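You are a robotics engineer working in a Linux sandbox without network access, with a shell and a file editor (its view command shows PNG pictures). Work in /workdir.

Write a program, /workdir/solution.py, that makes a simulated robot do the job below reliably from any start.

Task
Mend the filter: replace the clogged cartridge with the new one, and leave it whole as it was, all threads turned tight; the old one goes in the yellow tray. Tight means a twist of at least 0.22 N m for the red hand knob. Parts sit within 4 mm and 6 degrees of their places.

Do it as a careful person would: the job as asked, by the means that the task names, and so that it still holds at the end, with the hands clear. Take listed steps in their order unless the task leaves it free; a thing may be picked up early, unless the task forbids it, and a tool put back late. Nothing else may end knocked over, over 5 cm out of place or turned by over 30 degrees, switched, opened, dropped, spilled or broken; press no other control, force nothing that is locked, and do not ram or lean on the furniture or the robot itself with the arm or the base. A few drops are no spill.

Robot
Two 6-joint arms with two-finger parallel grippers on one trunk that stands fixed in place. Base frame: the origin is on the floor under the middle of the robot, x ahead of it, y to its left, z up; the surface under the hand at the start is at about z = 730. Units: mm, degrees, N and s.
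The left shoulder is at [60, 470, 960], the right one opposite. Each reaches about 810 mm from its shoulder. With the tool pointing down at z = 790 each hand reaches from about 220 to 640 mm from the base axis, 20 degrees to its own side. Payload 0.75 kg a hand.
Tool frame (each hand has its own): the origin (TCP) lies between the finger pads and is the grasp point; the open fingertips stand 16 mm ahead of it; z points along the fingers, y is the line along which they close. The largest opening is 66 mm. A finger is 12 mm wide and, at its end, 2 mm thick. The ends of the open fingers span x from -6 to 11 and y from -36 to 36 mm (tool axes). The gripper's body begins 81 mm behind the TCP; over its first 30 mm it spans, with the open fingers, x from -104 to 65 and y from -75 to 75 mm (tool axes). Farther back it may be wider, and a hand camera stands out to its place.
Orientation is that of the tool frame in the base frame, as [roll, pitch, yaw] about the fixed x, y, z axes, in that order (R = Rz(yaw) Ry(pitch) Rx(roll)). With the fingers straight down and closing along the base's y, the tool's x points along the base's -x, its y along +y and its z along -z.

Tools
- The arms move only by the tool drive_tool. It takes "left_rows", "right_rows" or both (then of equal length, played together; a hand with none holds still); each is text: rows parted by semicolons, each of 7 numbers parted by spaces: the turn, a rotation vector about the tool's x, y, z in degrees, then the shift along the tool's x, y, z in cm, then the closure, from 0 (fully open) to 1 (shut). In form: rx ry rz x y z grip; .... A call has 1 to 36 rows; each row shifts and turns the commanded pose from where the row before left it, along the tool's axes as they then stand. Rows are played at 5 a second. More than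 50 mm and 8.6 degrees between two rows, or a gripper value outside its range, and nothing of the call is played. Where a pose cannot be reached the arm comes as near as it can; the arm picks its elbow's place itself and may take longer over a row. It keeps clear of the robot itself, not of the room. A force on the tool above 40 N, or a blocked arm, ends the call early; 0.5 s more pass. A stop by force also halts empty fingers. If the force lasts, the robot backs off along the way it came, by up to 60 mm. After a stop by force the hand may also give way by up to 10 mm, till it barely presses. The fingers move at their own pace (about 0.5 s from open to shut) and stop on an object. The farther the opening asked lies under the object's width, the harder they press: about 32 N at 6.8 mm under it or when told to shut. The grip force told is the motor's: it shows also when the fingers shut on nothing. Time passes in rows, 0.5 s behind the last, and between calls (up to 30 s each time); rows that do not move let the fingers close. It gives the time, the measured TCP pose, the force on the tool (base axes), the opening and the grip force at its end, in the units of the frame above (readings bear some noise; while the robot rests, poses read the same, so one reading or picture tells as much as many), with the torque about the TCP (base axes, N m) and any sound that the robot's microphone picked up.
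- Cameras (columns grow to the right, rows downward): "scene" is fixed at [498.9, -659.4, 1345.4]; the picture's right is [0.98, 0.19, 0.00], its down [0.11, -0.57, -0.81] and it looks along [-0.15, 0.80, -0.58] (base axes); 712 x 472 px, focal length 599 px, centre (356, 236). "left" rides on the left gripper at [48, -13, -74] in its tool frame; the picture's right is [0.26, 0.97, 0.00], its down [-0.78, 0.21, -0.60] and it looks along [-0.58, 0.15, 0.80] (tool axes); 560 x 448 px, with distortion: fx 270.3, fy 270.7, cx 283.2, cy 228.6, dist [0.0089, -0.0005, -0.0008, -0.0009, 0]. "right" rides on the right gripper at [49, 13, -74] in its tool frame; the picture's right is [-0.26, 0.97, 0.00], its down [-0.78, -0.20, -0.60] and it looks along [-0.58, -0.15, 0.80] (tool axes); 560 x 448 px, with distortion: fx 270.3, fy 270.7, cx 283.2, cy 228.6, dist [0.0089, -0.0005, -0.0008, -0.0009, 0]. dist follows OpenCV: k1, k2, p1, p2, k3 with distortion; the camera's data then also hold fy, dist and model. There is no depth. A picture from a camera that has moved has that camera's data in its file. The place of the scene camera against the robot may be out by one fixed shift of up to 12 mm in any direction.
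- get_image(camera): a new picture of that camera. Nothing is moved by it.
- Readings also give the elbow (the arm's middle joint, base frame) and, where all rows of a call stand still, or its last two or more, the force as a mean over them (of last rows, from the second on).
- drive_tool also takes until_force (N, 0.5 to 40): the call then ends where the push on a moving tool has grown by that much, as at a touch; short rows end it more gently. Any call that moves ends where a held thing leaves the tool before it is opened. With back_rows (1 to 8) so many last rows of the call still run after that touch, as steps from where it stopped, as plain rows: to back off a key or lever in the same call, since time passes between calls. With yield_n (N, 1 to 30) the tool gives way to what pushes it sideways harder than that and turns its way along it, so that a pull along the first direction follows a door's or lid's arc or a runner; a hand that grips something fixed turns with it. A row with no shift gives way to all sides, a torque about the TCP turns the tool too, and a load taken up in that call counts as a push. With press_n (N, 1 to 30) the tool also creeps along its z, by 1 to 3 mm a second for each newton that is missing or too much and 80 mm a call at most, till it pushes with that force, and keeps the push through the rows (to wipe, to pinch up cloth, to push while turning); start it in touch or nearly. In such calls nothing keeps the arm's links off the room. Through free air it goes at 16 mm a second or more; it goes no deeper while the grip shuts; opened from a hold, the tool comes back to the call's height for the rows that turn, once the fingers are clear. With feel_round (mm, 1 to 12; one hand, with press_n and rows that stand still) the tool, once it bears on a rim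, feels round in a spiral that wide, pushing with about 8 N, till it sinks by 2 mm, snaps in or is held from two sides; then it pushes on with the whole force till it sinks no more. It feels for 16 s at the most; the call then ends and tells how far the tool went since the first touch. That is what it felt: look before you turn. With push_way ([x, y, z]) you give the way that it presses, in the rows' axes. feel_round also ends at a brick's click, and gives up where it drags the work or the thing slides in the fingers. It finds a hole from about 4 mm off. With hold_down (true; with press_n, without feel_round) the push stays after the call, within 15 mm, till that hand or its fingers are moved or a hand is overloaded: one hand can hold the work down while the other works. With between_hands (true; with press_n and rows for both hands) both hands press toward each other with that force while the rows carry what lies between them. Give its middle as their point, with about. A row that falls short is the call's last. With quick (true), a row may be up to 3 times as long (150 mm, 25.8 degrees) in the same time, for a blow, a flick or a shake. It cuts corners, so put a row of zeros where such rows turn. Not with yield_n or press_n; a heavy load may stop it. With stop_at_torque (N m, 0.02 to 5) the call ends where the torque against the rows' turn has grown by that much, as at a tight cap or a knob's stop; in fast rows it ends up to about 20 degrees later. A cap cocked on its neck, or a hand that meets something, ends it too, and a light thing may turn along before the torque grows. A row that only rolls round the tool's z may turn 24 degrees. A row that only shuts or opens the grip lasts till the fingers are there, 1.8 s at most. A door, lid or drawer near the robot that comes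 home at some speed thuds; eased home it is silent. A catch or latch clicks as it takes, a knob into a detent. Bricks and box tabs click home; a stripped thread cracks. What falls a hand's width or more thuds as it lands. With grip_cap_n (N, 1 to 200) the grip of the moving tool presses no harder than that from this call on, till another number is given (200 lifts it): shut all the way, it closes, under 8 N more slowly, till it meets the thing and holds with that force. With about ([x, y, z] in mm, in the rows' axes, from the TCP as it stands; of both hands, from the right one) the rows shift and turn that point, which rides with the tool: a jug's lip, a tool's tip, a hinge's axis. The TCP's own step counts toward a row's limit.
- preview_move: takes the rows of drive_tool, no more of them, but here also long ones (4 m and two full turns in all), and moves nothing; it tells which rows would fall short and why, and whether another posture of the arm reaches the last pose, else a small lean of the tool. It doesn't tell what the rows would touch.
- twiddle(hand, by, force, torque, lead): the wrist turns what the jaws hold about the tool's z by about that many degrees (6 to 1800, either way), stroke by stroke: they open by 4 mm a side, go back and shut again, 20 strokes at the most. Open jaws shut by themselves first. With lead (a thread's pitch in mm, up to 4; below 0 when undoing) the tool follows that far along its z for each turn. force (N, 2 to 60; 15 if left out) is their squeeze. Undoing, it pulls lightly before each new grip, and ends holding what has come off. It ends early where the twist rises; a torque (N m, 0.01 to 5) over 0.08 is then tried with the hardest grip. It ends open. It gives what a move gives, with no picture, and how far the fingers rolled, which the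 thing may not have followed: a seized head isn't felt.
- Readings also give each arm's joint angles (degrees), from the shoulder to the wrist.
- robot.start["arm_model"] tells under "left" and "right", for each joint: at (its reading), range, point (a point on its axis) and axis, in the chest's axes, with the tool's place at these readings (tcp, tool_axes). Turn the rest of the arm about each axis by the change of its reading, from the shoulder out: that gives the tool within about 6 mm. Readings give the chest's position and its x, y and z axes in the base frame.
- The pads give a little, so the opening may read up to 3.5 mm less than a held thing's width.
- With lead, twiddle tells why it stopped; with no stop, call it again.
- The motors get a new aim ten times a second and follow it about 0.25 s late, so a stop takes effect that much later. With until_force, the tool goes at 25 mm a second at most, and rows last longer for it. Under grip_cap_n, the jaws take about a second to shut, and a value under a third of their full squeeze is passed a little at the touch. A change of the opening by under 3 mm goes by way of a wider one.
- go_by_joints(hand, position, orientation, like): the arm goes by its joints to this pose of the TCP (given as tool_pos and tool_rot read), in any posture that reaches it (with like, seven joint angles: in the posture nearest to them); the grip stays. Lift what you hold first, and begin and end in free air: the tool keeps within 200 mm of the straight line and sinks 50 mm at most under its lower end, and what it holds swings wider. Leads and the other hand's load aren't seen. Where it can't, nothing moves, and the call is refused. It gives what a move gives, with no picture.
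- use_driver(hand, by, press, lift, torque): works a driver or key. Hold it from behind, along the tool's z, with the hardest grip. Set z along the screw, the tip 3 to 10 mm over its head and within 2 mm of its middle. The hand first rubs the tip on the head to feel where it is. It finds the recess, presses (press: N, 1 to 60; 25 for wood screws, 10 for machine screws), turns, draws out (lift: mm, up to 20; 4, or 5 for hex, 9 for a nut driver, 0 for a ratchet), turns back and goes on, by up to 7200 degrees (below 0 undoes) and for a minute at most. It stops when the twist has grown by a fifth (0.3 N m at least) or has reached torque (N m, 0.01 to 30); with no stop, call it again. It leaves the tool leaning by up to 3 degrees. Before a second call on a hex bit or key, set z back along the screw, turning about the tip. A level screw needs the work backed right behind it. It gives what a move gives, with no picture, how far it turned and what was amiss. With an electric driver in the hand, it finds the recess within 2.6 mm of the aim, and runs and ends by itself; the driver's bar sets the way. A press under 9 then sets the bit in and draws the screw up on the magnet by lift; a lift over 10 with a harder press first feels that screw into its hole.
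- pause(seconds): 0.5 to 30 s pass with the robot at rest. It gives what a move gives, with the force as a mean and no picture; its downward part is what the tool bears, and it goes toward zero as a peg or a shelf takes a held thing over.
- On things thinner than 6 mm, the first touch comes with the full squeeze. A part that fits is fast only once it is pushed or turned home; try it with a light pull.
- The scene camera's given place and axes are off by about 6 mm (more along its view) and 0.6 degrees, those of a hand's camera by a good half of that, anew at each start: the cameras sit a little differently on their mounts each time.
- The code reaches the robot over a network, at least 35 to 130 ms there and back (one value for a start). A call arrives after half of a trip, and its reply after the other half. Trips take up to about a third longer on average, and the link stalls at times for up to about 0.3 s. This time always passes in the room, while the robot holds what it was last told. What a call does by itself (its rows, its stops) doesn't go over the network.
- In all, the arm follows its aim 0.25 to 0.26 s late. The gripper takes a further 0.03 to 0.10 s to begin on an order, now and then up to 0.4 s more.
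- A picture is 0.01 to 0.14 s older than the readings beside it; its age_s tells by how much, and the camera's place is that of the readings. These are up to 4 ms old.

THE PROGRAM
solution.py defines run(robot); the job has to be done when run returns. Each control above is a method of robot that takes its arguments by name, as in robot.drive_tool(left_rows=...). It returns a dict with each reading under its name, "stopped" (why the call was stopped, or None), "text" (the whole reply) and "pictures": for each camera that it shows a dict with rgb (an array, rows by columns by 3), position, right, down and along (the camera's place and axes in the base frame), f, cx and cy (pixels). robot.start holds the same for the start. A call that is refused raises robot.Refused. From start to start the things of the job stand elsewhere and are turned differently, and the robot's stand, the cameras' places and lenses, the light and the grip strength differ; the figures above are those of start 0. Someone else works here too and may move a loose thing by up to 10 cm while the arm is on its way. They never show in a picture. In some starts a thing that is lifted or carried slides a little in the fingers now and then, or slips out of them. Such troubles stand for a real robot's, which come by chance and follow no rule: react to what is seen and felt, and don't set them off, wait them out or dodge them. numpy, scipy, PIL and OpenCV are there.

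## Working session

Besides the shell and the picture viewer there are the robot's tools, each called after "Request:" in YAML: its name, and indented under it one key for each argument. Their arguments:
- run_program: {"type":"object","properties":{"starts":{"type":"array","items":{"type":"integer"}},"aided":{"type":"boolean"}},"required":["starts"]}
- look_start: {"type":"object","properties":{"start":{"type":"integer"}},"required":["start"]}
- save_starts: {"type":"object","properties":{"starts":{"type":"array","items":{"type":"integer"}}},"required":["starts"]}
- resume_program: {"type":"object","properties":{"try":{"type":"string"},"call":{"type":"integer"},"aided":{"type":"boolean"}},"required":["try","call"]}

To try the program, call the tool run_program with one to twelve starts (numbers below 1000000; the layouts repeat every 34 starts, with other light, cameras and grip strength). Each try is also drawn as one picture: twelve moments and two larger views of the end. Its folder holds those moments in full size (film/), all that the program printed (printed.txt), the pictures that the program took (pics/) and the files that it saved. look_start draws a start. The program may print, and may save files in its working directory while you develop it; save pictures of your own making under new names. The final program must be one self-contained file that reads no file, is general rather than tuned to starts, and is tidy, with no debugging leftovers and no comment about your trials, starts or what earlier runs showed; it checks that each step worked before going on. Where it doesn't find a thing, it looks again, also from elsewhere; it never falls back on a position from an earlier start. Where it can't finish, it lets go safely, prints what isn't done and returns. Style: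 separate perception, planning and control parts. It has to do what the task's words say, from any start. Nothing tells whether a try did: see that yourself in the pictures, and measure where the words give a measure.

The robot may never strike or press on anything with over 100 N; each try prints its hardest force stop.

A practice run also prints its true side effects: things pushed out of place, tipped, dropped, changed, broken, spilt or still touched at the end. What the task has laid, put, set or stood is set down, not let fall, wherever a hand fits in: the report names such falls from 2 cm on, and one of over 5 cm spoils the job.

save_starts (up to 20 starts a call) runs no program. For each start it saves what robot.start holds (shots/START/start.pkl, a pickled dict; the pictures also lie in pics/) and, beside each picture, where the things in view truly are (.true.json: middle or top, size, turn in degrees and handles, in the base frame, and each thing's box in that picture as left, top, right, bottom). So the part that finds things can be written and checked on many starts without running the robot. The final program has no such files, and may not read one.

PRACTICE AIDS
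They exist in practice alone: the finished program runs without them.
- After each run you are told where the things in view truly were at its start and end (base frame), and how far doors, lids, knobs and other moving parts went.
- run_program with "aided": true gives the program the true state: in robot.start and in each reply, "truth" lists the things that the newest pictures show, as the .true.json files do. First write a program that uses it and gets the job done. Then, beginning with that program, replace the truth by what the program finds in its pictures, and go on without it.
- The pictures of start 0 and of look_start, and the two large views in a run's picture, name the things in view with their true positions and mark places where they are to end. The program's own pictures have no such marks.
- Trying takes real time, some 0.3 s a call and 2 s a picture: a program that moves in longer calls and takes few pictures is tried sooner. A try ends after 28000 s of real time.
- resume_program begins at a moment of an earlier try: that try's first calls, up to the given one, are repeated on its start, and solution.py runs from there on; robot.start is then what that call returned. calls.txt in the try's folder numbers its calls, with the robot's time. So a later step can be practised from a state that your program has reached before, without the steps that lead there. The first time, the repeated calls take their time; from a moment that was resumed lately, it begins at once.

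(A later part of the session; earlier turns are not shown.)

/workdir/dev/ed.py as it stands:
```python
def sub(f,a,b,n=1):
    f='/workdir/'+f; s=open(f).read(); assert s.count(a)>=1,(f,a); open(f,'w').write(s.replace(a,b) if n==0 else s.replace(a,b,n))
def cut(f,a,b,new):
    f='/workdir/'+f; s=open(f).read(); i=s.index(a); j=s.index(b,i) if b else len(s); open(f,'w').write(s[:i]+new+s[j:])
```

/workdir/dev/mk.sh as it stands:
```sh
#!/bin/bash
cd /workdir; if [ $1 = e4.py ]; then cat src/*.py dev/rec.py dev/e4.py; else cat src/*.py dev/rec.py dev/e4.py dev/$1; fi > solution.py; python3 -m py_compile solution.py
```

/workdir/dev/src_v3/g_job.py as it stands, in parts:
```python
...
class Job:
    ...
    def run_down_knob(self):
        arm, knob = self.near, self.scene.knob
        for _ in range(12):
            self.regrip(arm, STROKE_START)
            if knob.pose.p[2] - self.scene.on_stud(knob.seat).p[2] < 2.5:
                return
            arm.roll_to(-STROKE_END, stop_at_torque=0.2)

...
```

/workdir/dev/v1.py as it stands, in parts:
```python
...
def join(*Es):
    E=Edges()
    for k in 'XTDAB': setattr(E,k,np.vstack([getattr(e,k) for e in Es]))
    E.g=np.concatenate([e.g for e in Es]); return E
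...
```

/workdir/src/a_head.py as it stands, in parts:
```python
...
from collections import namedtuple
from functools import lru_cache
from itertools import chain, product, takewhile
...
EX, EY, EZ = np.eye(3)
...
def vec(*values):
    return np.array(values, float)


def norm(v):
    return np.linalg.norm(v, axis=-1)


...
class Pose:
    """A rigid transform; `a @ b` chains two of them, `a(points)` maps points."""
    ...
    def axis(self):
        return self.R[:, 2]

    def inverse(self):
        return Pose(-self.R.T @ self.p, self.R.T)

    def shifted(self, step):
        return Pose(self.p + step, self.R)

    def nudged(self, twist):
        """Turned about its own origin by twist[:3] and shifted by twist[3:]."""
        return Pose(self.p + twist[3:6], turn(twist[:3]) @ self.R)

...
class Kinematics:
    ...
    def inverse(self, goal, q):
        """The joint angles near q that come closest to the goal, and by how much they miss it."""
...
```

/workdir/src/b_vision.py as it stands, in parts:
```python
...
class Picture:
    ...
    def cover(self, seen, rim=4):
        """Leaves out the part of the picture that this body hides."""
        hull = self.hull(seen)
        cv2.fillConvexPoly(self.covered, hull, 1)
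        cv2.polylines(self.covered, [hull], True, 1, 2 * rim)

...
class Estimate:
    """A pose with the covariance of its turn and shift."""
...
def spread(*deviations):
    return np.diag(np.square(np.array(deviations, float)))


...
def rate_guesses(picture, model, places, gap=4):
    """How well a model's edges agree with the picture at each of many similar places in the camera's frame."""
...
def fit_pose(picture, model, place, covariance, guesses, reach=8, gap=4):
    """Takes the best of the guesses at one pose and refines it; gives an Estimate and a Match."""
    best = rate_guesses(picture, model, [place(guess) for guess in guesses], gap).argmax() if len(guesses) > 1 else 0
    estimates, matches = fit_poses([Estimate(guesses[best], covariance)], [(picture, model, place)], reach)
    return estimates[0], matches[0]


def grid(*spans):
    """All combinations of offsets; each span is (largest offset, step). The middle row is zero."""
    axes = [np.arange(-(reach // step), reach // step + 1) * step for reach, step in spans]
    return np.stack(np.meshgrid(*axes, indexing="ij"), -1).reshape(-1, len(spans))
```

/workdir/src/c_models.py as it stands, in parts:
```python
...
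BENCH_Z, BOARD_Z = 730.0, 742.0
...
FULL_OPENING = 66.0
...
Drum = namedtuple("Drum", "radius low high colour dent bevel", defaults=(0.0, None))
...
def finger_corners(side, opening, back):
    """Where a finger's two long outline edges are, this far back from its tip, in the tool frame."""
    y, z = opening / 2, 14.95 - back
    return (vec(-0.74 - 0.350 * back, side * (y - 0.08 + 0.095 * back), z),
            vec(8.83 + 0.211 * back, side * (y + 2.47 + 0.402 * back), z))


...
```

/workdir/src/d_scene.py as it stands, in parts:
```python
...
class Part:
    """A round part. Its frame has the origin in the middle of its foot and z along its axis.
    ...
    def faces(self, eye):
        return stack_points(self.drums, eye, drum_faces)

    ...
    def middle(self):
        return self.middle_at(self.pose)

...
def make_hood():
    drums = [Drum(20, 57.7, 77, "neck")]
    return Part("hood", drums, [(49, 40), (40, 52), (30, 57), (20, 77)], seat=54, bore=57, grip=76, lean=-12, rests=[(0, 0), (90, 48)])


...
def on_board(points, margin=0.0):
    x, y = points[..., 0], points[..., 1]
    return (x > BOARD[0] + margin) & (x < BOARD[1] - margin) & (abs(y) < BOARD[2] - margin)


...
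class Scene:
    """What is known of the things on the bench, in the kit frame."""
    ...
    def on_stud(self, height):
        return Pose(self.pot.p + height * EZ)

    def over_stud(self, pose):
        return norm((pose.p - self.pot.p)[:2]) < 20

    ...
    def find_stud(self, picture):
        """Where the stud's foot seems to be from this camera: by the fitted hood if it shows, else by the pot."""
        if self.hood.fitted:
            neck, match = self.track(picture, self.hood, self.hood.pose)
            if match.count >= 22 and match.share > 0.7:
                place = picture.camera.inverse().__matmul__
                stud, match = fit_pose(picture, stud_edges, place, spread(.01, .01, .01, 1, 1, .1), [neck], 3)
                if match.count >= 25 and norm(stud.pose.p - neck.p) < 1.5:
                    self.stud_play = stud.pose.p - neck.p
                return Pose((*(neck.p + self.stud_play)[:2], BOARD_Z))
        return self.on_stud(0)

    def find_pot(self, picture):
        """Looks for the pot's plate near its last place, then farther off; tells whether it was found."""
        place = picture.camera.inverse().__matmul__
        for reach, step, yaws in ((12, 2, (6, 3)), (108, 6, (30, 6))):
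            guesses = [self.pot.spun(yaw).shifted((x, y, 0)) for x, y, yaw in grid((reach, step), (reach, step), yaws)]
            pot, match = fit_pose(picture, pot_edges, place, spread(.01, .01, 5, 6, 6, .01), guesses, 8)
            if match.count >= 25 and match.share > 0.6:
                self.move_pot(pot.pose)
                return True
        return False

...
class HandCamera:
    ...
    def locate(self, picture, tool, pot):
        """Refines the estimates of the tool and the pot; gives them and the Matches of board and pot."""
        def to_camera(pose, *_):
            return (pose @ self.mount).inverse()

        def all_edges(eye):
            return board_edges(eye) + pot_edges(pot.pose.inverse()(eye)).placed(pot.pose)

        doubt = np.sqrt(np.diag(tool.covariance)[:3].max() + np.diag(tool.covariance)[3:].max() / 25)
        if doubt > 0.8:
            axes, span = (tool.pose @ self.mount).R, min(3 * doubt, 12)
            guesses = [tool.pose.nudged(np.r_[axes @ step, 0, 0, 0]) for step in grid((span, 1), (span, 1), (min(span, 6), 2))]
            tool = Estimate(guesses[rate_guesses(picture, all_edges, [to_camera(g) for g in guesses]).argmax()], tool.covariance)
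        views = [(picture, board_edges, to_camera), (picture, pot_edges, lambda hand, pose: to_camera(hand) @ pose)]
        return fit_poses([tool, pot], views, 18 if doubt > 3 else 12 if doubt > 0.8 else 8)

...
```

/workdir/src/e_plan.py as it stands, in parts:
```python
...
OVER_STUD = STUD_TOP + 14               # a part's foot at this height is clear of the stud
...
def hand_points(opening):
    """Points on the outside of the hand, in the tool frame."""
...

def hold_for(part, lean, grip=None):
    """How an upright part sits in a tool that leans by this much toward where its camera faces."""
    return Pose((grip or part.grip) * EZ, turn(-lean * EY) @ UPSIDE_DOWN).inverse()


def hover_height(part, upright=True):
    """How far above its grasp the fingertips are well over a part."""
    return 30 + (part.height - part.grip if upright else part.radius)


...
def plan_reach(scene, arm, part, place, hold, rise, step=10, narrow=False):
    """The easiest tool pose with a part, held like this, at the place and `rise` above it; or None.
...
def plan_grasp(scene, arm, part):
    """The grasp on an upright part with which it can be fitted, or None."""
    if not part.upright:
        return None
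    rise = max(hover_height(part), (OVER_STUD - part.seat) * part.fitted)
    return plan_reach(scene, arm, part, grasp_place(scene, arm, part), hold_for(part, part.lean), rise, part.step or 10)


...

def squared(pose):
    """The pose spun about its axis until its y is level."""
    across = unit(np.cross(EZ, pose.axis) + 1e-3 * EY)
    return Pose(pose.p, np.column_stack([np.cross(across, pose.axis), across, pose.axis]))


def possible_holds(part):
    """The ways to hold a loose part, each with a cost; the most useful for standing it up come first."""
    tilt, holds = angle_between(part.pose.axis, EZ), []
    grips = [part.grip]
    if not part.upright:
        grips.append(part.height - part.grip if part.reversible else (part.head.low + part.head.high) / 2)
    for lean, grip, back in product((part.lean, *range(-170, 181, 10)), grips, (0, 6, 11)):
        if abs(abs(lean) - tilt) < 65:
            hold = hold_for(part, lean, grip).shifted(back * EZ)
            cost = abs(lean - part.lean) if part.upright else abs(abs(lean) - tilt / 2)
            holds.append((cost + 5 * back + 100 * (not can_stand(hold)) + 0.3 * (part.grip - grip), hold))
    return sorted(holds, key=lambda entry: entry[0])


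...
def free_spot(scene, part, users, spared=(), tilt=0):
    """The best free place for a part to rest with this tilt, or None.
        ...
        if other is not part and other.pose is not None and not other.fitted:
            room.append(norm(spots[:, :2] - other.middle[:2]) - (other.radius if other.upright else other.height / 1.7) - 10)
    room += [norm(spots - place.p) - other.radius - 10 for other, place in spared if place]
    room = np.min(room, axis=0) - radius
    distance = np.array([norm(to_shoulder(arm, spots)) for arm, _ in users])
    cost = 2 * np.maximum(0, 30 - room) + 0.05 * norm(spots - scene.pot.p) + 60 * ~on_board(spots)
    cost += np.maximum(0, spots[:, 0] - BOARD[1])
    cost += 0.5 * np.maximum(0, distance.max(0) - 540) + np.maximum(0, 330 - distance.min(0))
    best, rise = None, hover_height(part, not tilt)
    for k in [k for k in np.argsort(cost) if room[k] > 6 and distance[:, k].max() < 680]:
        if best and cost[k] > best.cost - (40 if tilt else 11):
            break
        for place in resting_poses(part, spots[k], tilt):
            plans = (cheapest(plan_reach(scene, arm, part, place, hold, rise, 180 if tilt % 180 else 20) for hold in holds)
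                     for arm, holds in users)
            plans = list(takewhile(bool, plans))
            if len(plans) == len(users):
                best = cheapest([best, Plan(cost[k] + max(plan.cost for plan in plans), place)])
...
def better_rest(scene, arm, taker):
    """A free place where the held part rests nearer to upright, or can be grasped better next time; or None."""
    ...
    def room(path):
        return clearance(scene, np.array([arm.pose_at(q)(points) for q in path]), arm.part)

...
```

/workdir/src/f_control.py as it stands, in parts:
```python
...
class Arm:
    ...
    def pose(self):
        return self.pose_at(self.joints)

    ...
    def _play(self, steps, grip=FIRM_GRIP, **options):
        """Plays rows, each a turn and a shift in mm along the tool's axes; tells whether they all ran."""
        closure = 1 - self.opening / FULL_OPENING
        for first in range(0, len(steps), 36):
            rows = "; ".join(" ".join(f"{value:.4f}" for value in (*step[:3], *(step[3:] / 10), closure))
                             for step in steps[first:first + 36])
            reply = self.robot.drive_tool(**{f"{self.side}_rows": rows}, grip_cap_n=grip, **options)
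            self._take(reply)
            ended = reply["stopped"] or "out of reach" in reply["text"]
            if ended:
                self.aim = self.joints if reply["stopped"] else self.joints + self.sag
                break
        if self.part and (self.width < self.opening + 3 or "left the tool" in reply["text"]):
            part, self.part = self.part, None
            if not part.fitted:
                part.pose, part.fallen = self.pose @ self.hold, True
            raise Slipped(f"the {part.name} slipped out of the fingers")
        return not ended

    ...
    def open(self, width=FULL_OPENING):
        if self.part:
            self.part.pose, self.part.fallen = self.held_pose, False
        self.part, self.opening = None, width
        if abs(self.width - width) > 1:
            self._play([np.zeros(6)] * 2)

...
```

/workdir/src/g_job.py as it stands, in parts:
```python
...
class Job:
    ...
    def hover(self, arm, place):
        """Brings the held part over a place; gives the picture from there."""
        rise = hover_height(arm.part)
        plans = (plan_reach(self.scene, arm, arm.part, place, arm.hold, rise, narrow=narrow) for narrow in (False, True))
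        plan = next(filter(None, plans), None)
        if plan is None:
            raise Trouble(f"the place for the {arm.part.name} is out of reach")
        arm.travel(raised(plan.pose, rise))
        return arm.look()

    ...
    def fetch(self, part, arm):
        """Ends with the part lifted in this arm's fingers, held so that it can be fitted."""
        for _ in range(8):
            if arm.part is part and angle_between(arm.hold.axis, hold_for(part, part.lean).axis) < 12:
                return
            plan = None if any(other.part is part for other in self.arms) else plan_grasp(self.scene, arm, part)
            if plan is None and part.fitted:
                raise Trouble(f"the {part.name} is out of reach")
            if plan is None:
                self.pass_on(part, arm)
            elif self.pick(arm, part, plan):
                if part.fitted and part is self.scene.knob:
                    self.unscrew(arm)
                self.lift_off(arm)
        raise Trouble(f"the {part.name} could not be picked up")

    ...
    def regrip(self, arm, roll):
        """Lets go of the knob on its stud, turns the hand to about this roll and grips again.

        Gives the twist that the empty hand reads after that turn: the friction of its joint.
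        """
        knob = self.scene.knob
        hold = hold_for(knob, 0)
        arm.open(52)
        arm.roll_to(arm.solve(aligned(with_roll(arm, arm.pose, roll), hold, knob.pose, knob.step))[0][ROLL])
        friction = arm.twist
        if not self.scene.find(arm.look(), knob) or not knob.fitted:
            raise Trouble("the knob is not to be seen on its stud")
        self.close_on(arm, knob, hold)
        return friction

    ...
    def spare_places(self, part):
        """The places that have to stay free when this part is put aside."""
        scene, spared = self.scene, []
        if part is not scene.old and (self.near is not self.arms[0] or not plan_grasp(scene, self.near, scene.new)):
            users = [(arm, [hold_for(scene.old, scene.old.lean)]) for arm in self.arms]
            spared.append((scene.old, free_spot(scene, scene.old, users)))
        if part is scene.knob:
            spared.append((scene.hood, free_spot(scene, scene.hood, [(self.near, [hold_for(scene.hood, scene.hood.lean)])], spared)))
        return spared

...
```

View /tmp/m.png

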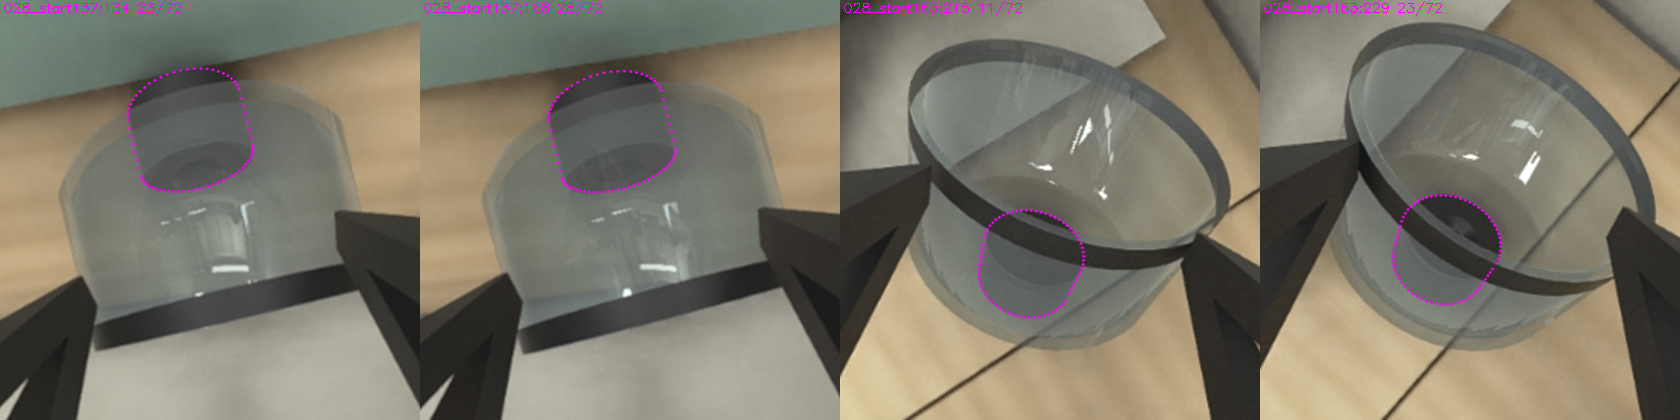

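```bash
cd /workdir/runs && for d in 0*; do f=$d/trace.txt; [ -f $f ] || continue; awk -v d=$d '/DROP/{drop=$1} /^[0-9]+ [lr] t/{prev=last; last=$0} /slipped/{ if (!(drop!="" && $1-drop<=3)) {n=split(last,a,"p\\["); split(a[2],b,"]"); n=split(prev,c,"p\\["); split(c[2],e,"]"); split(last,s,"stopped in"); print d, $1, substr($0,index($0,"!!!")+4), "| from", e[1], "at", b[1], substr(s[2],1,8)} }' $f; done | sed 's/slipped out of the fingers//' | cut -c1-200; echo; for d in 0*; do f=$d/trace.txt; [ -f $f ] || continue; awk -v d=$d '/hood slipped/{w=1} w&&/follow hood/{print d,$1,substr($0,index($0,"T(")); w=0}' $f; done; grep -l "slipped" */printed.txt | grep 018
```

```text
013_start0 13 take off the knob: the knob  | from  -1.8   0.2 891.3 at -20.3  14.1 898.   row 11 
013_start4 14 take off the knob: the knob  | from  -0.3   0.7 891.7 at  -5.2  13.4 900.5  row 13 
013_start4 29 take off the knob: the knob  | from   6.8  -3.3 893.4 at   4.8   7.6 901.4  row 9 (
013_start4 43 take off the knob: the knob  | from   9.2  -1.5 892.5 at   3.4  11.3 901.1  row 9 (
014_start21 140 fit the hood: the hood  | from -81.1 120.  848.4 at -78.8 120.1 968.4  row 8 (
014_start8 103 take off the knob: the knob  | from  -0.2   0.1 900.2 at  -2.   -0.  905.6  row 9 (
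014_start9 59 take off the knob: the knob  | from   0.3   0.6 903.2 at -21.3  11.1 905.4  row 7 (
015_start1 22 stand up the new cartridge: the new cartridge  | from  -34.4 -207.2  767.4 at  -33.8 -206.7  796.8  row 8 (
015_start6 66 take off the hood: the hood  | from  -0.8   1.1 871.5 at  -1.4  -0.1 965.7  row 10 
016_start14 138 fit the hood: the hood  | from -79.1 118.1 817.6 at -77.4 115.7 854.1  row 8 (
016_start17 104 fit the new cartridge: the new cartridge  | from   14.1 -288.9  840.7 at   3.5  -7.5 963.6  row 18 
016_start23 55 take off the knob: the knob  | from  -1.9   0.4 912.2 at  30.4 131.  800.9  row 15 
016_start23 112 fit the new cartridge: the new cartridge  | from -156.9  -46.7  833.5 at -156.1  -46.5  963.6  row 8 (
021_start38 11 stand up the new cartridge: the new cartridge  | from  149.9 -169.9  780.5 at  105.7 -163.8  782.4  row 12 
021_start38 40 stand up the new cartridge: the new cartridge  | from  -43.3 -157.4  802.7 at  -59.1 -188.5  888.2  row 12 
027_start115 114 fit the new cartridge: the new cartridge  | from  -78.8 -110.8  836.8 at  -79.1 -108.4  852.4  row 4 (
027_start134 77 take off the hood: the hood  | from  -0.6  -0.7 871.4 at  -0.3  -0.2 960.6  row 10 
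027_start134 183 screw on the knob: the knob  | from   2.8  -4.4 917.2 at   7.2  -8.1 938.2  row 4 (
028_start106 26 stand up the new cartridge: the new cartridge  | from  -23.9 -158.2  779.4 at  -23.3 -157.1  811.   row 8 (
028_start106 40 stand up the new cartridge: the new cartridge  | from  -27.4 -159.8  812.4 at  -84.  -138.4  851.4  row 22 
028_start106 59 stand up the new cartridge: the new cartridge  | from -105.8 -111.7  799.3 at -123.4 -127.1  851.6  row 8 (

015_start6 70 T(0 0 834 y-91 t0)
016_start14 142 T(-77 115 780 y-87 t0)
019_start36 441 T(-163 212 769 y30 t180)
019_start40 68 T(3 -1 847 y-89 t7)
020_start36 72 T(-61 100 786 y-90 t7)
020_start40 70 T(1 0 834 y-90 t0)
020_start45 136 T(0 1 834 y-82 t0)
021_start35 156 T(1 0 834 y-91 t0)
021_start38 122 T(63 -116 780 y-107 t0)
021_start42 168 T(0 0 834 y62 t0)
021_start44 105 T(-70 109 780 y-108 t0)
021_start64 143 T(-80 121 780 y-80 t0)
027_start106 161 T(1 1 834 y0 t0)
027_start123 132 T(1 0 834 y-86 t0)
027_start134 81 T(1 0 834 y-88 t0)
027_start136 90 T(8 -215 780 y-117 t0)
028_start137 118 T(138 -203 773 y111 t141)
028_start144 179 T(-67 107 786 y-80 t7)
028_start163 211 T(97 475 773 y74 t141)
018_start212/printed.txt
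```

```bash
cd /workdir && python3 - <<'EOF'
exec(open('/workdir/dev/ed.py').read())
sub('src/g_job.py','''        for _ in range(8):
            if arm.part is part and''','''        for _ in range(12):
            if arm.part is part and''')
EOF
cat src/*.py | awk 'length>120{print NR": "$0}'; cat dev/mock.py | head -70; python3 -m pyflakes --version; python3 -m vulture --version
```

```text
633:     return Part("hood", drums, [(49, 40), (40, 52), (30, 57), (20, 77)], seat=54, bore=57, grip=76, lean=-12, rests=[(0, 0), (90, 48)])
915:             estimate, match = fit_pose(picture, finger_edges, Pose.inverse, spread(.25, .25, .25, 5, 5, 5), guesses, 18, 5)
919:             corners = [*finger_corners(side, opening, 0), *finger_corners(side, opening, 62), finger_corners(side, opening, 78)[0]]
953:             guesses = [tool.pose.nudged(np.r_[axes @ step, 0, 0, 0]) for step in grid((span, 1), (span, 1), (min(span, 6), 2))]
954:             tool = Estimate(guesses[rate_guesses(picture, all_edges, [to_camera(g) for g in guesses]).argmax()], tool.covariance)
1196:     spots = spots[on_board(spots, radius + 4 if tilt else min(radius, 30) + 4) | (~on_board(spots, -radius - 8) & on_bench)]
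1202:             room.append(norm(spots[:, :2] - other.middle[:2]) - (other.radius if other.upright else other.height / 1.7) - 10)
1214:             plans = (cheapest(plan_reach(scene, arm, part, place, hold, rise, 180 if tilt % 180 else 20) for hold in holds)
1610:         below = scene.on_stud(part.seat + part.grip).p if part.pose and scene.over_stud(part.pose) else vec(*last[:2], BOARD_Z)
1673:         plans = (plan_reach(self.scene, arm, arm.part, place, arm.hold, rise, narrow=narrow) for narrow in (False, True))
1739:         place = None if part is self.scene.old and turned.axis[2] < arm.hold.axis[2] else better_rest(self.scene, arm, taker)
1767:             plan = plan_reach(scene, arm, part, Pose(scene.on_stud(part.seat).p, over.R), arm.hold, OVER_STUD - part.seat)
1921:             spared.append((scene.hood, free_spot(scene, scene.hood, [(self.near, [hold_for(scene.hood, scene.hood.lean)])], spared)))
"""planning-only check of the job on all layouts: the arms teleport, vision is the truth"""
exec(open('/workdir/dev/lib.py').read())
import json,time
class R: pass
class Pic: located=True
def _play(self,steps,**o):
    self.joints=self.aim.copy(); self.read=self.kinematics.forward(self.joints)
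    self.width=2*self.part.head.radius-1 if self.part else self.opening; self.rows=getattr(self,'rows',0)+len(steps)+3; return True
Arm._play=_play
JOINT_SAG*=0; JOINT_SLACK*=0
Arm.look=lambda self,data=None: Pic()
def _grip(self,part):
    self.opening=2*part.head.radius-12; self.part=part; self.hold=self.pose.inverse()@part.pose; self.width=2*part.head.radius-1; return True
Arm.grip=_grip
def _find(self,p,part):
    if part.fitted: part.pose=Pose(self.on_stud(part.seat).p,part.pose.R)
    return True
Scene.find=Scene.follow=_find
Job.search=lambda self,part,p: None
Scene.find_tray=lambda self,p: True
Job.unscrew=lambda self,arm: None
Job.comes_free=lambda self,arm: False
Job.run_down=lambda self,arm: None
Scene.find_pot=lambda self,p: True
Scene.find_stud=lambda self,p: self.on_stud(0)
def _st(self,arm):
    self.bring_over_stud(arm); self.thread_on(arm,0*EZ,1,8); arm.roll_to(-STROKE_END); arm.move(aligned(arm.pose,arm.hold,self.scene.on_stud(arm.part.seat))); arm.part.fitted=True
Job.start_thread=_st
OUT=[]
_sd=Job.set_down
def sd(self,arm,place,*a,**k):
    p=plan_reach(self.scene,arm,arm.part,place,arm.hold,hover_height(arm.part)); OUT.append(f"{arm.side[0]}:{arm.part.name[:3]}->({place.p[0]:.0f},{place.p[1]:.0f}){'' if place.axis[2]>.9 else 't%.0f'%angle_between(place.axis,EZ)}c{p.cost if p else -1:.0f}"+(f"q{arm.solve(p.pose)[0][3:].round()}" if p and p.pose.axis[2]>-.9 else '')); _sd(self,arm,place,*a,**k)
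Job.set_down=sd
_pk=Job.pick
def pk(self,arm,part,plan):
    OUT.append(f"{arm.side[0]}^{part.name[:3]}{np.degrees(np.arctan2(plan.hold.axis[0],-plan.hold.axis[2])):.0f} c{plan.cost:.0f}"+(f" lean{np.degrees(np.arctan2(plan.hold.axis[0],-plan.hold.axis[2])):.0f} yz{plan.pose.R[2,1]:.2f} q{arm.solve(plan.pose)[0][3:].round()}" if not part.upright else '')); return _pk(self,arm,part,plan)
Job.pick=pk
def setup(s):
    r=R(); r.start=st=pickle.load(open(f'/workdir/shots/{s}/start.pkl','rb')); T={}
    for c in ('scene','left','right'):
        for t in json.load(open(f'/workdir/shots/{s}/pics/000_{c}.true.json'))['things']:
            if 'centre' in t: T[t['name']]=t
    P=vec(*T['filter kit board']['centre'][:2],0)+(10,0,0); j=Job(r); n=T['new cartridge']
    for a in j.arms: a.kit=Pose(P)
    j.scene.stand=STAND_EDGE-P
    Rn=turn((n['yaw']+90)*EZ)@turn(n['tilt']*EY)
    if n['tilt'] and Rn[:2,2]@(vec(*n['centre'])-P)[:2]<0: Rn=Rn@UPSIDE_DOWN
    j.scene.new.pose=Pose(vec(*n['centre'])-P-Rn@(42.5*EZ),Rn)
    j.near=min(j.arms,key=lambda a:norm(to_shoulder(a,0*EZ))+20*(a.side=='left'))
    return j,P
if __name__=='__main__':
  for s in [int(a) for a in sys.argv[1:]] or range(34):
    j,P=setup(s); OUT.clear(); t0=time.time()
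    try:
        for name,step in j.steps()[1:]: step()
    except Trouble as e: OUT.append(f'!!! {name}: {e}')
    print(s,P[:2],j.near.side,*OUT,f'{time.time()-t0:.1f}s rows',sum(getattr(a,'rows',0) for a in j.arms),flush=True)
python3.13: No module named pyflakes
python3.13: No module named vulture
```

```bash
cd /workdir && python3 - <<'EOF'
exec(open('/workdir/dev/ed.py').read())
d='src/d_scene.py'; e='src/e_plan.py'; g='src/g_job.py'
sub(d,'''    drums = [Drum(20, 57.7, 77, "neck")]
    return Part("hood", drums, [(49, 40), (40, 52), (30, 57), (20, 77)], seat=54, bore=57, grip=76, lean=-12, rests=[(0, 0), (90, 48)])
''','''    drums, bulk = [Drum(20, 57.7, 77, "neck")], [(49, 40), (40, 52), (30, 57), (20, 77)]
    return Part("hood", drums, bulk, seat=54, bore=57, grip=76, lean=-12, rests=[(0, 0), (90, 48)])
''')
sub(d,'''            estimate, match = fit_pose(picture, finger_edges, Pose.inverse, spread(.25, .25, .25, 5, 5, 5), guesses, 18, 5)
''','''            covariance = spread(0.25, 0.25, 0.25, 5, 5, 5)
            estimate, match = fit_pose(picture, finger_edges, Pose.inverse, covariance, guesses, 18, 5)
''')
sub(d,'''            corners = [*finger_corners(side, opening, 0), *finger_corners(side, opening, 62), finger_corners(side, opening, 78)[0]]
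            picture.cover(self.mount.inverse()(corners))
''','''            tip, middle, root = (finger_corners(side, opening, back) for back in (0, 62, 78))
            picture.cover(self.mount.inverse()([*tip, *middle, root[0]]))
''')
cut(d,'''            guesses = [tool.pose.nudged(np.r_[axes @ step''','''        views = [(picture, board_edges''','''            turns = grid((span, 1), (span, 1), (min(span, 6), 2)) @ axes.T
            guesses = [tool.pose.nudged(np.r_[step, 0, 0, 0]) for step in turns]
            rates = rate_guesses(picture, all_edges, [to_camera(guess) for guess in guesses])
            tool = Estimate(guesses[rates.argmax()], tool.covariance)
''')
sub(d,'spread(.01, .01, .01, 1, 1, .1)','spread(0.01, 0.01, 0.01, 1, 1, 0.1)')
sub(d,'spread(.01, .01, 5, 6, 6, .01)','spread(0.01, 0.01, 5, 6, 6, 0.01)')
sub(e,'''    spots = spots[on_board(spots, radius + 4 if tilt else min(radius, 30) + 4) | (~on_board(spots, -radius - 8) & on_bench)]
''','''    on_mat = on_board(spots, 4 + (radius if tilt else min(radius, 30)))
    spots = spots[on_mat | (on_bench & ~on_board(spots, -radius - 8))]
''')
sub(e,'''            room.append(norm(spots[:, :2] - other.middle[:2]) - (other.radius if other.upright else other.height / 1.7) - 10)
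''','''            size = other.radius if other.upright else other.height / 1.7
            room.append(norm(spots[:, :2] - other.middle[:2]) - size - 10)
''')
sub(e,'''    best, rise = None, hover_height(part, not tilt)
''','''    best, rise, spin = None, hover_height(part, not tilt), 180 if tilt % 180 else 20
''')
sub(e,'''hold, rise, 180 if tilt % 180 else 20) for''','''hold, rise, spin) for''')
sub(g,'''        below = scene.on_stud(part.seat + part.grip).p if part.pose and scene.over_stud(part.pose) else vec(*last[:2], BOARD_Z)
''','''        on_stud = part.pose and scene.over_stud(part.pose)
        below = scene.on_stud(part.seat + part.grip).p if on_stud else vec(*last[:2], BOARD_Z)
''')
sub(g,'''        rise = hover_height(arm.part)
        plans = (plan_reach(self.scene, arm, arm.part, place, arm.hold, rise, narrow=narrow) for narrow in (False, True))
        plan = next(filter(None, plans), None)
        if plan is None:
''','''        rise = hover_height(arm.part)
        reach = partial(plan_reach, self.scene, arm, arm.part, place, arm.hold, rise)
        plan = reach() or reach(narrow=True)
        if plan is None:
''')
sub('src/a_head.py','from functools import lru_cache','from functools import lru_cache, partial')
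sub(g,'''        place = None if part is self.scene.old and turned.axis[2] < arm.hold.axis[2] else better_rest(self.scene, arm, taker)
''','''        other_end = part is self.scene.old and turned.axis[2] < arm.hold.axis[2]    # the old one may stand on either
        place = None if other_end else better_rest(self.scene, arm, taker)
''')
sub(g,'''            plan = plan_reach(scene, arm, part, Pose(scene.on_stud(part.seat).p, over.R), arm.hold, OVER_STUD - part.seat)
''','''            seat = Pose(scene.on_stud(part.seat).p, over.R)
            plan = plan_reach(scene, arm, part, seat, arm.hold, OVER_STUD - part.seat)
''')
sub(g,'''            spared.append((scene.hood, free_spot(scene, scene.hood, [(self.near, [hold_for(scene.hood, scene.hood.lean)])], spared)))
''','''            users = [(self.near, [hold_for(scene.hood)])]
            spared.append((scene.hood, free_spot(scene, scene.hood, users, spared)))
''')
sub(e,'''def hold_for(part, lean, grip=None):
    """How an upright part sits in a tool that leans by this much toward where its camera faces."""
''','''def hold_for(part, lean=None, grip=None):
    """How an upright part sits in a tool that leans by this much toward where its camera faces."""
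    lean = part.lean if lean is None else lean
''')
sub(e,'hold_for(part, part.lean)','hold_for(part)',0)
sub(g,'hold_for(part, part.lean)','hold_for(part)',0)
sub(g,'hold_for(scene.old, scene.old.lean)','hold_for(scene.old)')
sub(g,'hold_for(knob, 0)','hold_for(knob)')
EOF
cat src/*.py | awk 'length>120{print NR": "$0}'
cat > dev/unused.py <<'EOF'
import ast,re,glob
s=''.join(open(f).read() for f in sorted(glob.glob('/workdir/src/*.py'))); t=ast.parse(s); names=set()
for n in ast.walk(t):
    if isinstance(n,(ast.FunctionDef,ast.ClassDef)):
        names.add(n.name)
    if isinstance(n,ast.FunctionDef):
        used={x.id for x in ast.walk(n) if isinstance(x,ast.Name) and isinstance(x.ctx,ast.Load)}
        for a in n.args.args:
            if a.arg not in used and a.arg!='self': print('arg',n.name,a.arg)
        for x in ast.walk(n):
            if isinstance(x,ast.Name) and isinstance(x.ctx,ast.Store) and x.id not in used and x.id!='_': print('local',n.name,x.id)
    if isinstance(n,ast.Name) and isinstance(n.ctx,ast.Store): names.add(n.id)
    if isinstance(n,ast.Attribute) and isinstance(n.ctx,ast.Store): names.add(n.attr)
    if isinstance(n,ast.alias): names.add(n.asname or n.name)
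loads={x.id for x in ast.walk(t) if isinstance(x,ast.Name) and isinstance(x.ctx,ast.Load)}|{x.attr for x in ast.walk(t) if isinstance(x,ast.Attribute) and isinstance(x.ctx,ast.Load)}
print('unused',sorted(n for n in names if n not in loads and not n.startswith('__')))
EOF
python3 dev/unused.py
```

```text
arg finger_edges eye
unused ['ELBOW', 'SWIVEL', '_', 'force', 'run']
```

```bash
cd /workdir && python3 - <<'EOF'
exec(open('/workdir/dev/ed.py').read())
e='src/e_plan.py'
sub(e,'''def squared(pose):''','''def fits_round(part, hold):
    """Whether the hand is clear of the rest of a part that it holds like this."""
    points = hold.inverse()(hand_points(FULL_OPENING))
    points = points[points[:, 2] > 0]
    return not any(((norm(points[:, :2]) < radius) & (points[:, 2] < height)).any() for radius, height in part.bulk)


def squared(pose):''')
sub(e,'''        if abs(abs(lean) - tilt) < 65:
            hold = hold_for(part, lean, grip).shifted(back * EZ)
''','''        hold = hold_for(part, lean, grip).shifted(back * EZ)
        if abs(abs(lean) - tilt) < 65 and fits_round(part, hold):
''')
EOF
python3 - <<'EOF'
exec(open('/workdir/dev/lib.py').read())
s=Scene()
for q in (s.new,s.hood,s.knob):
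    print(q.name,[l for l in range(-170,181,10) if not fits_round(q,hold_for(q,l))], [l for l in range(-170,181,10) if not fits_round(q,hold_for(q,l,q.height-q.grip if q.reversible else (q.head.low+q.head.high)/2))])
EOF
time python3 dev/mock.py 1 4 7 8 10 27 0 21 | cut -c1-260; dev/mk.sh e4.py
```

```text
new cartridge [130, 140, 160, 170] [-50, -40, -20, -10]
hood [-170, -160, -150, -140, -130, -120, 110, 120, 130, 140, 150, 160, 170, 180] [-170, -160, -150, -140, -130, -120, -110, 10, 20, 30, 40, 50, 100, 110, 120, 130, 140, 150, 160, 170, 180]
knob [] []
1 [ 470. -100.] right r^new-110 c246 lean-110 yz0.00 q[-13.  51. -39.] r:new->(37,-181)t90c33 r^new-50 c45 lean-50 yz0.00 q[-63.  45.  53.] r:new->(-90,-120)c28q[ 94.  42. 144.] r^kno0 c70 r:kno->(-70,-210)c40 r^hoo12 c56 r:hoo->(30,-150)c9 r^old12 c46 r:old->
4 [420. -50.] right r^new100 c218 lean100 yz0.00 q[ -6.  54. 146.] r:new->(42,-160)t90c23 r^new-50 c40 lean-50 yz0.00 q[-93.  31.  42.] r:new->(-40,-130)c28q[ 98.  39. 142.] r^kno0 c71 r:kno->(-60,-220)c40 r^hoo12 c57 r:hoo->(60,-190)c9 r^old12 c46 r:old->(-90
7 [420.  50.] left r^new120 c316 lean120 yz-0.17 q[-21.  41. 121.] r:new->(17,-181)t90c11q[ 27.  78. -53.] r^new-50 c39 lean-50 yz0.00 q[-46.  62.  57.] r:new->(-90,-110)c29q[ 84.  41. 128.] l^kno0 c71 l:kno->(30,130)c43 l^hoo12 c57 l:hoo->(-80,120)c8 l^old12 
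8 [470.  50.] left r^new110 c229 lean110 yz0.00 q[-13.  48. 145.] r:new->(-3,-181)t90c23 r^new-50 c39 lean-50 yz0.00 q[-47.  62.  61.] r:new->(-90,-50)c31q[ -80.   35. -113.] l^kno0 c96 l:kno->(30,130)c47 l^hoo12 c91 l:hoo->(-80,120)c8 l^old12 c79 l:old->(0,24
10 [420. 100.] left r^new110 c227 lean110 yz0.00 q[-14.  45. 143.] r:new->(17,-181)t90c27 r^new-50 c40 lean-50 yz0.00 q[-43.  69.  62.] r:new->(-90,-120)c30q[ 82.  39. 122.] l^kno0 c47 l:kno->(30,130)c42 l^hoo12 c55 l:hoo->(-80,120)c7 l^old12 c46 l:old->(0,245
27 [420.  50.] left r^new-50 c38 lean-50 yz0.00 q[ 52.  55. -50.] r:new->(-90,-120)c29q[ 98.  35. 134.] l^kno0 c71 l:kno->(30,130)c43 l^hoo12 c57 l:hoo->(-80,120)c8 l^old12 c46 l:old->(0,245)c8 l^new12 c31 l^hoo12 c8 l^kno0 c62 3.0s rows 798
0 [ 470. -100.] right r^kno0 c70 r:kno->(-70,-260)c40 r^hoo12 c58 r:hoo->(-50,-150)c8 r^old12 c46 r:old->(-90,110)c11 l^old12 c12 l:old->(0,245)c10 r^new12 c10 r^hoo12 c8 r^kno0 c58 3.6s rows 840
21 [470. 100.] left l^kno0 c70 l:kno->(30,130)c43 l^hoo12 c58 l:hoo->(-80,120)c8 l^old12 c46 l:old->(0,245)c8 r^new20 c20 r:new->(-90,-120)c10 l^new12 c11 l^hoo12 c8 l^kno0 c62 1.7s rows 794
real	0m57.781s
user	0m57.858s
sys	0m0.088s
```

```bash
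cd /workdir && grep -c "fits_round" src/e_plan.py && dev/mk.sh e4.py && tail -5 solution.py && ls runs | tail -3
```

```text
2
        print('DONE')
    except Exception: REC.say(traceback.format_exc()); print(traceback.format_exc()[-600:])
    finally: REC.save()
def run(robot):
    go(begin(robot))
028_start152
028_start153
028_start163
```

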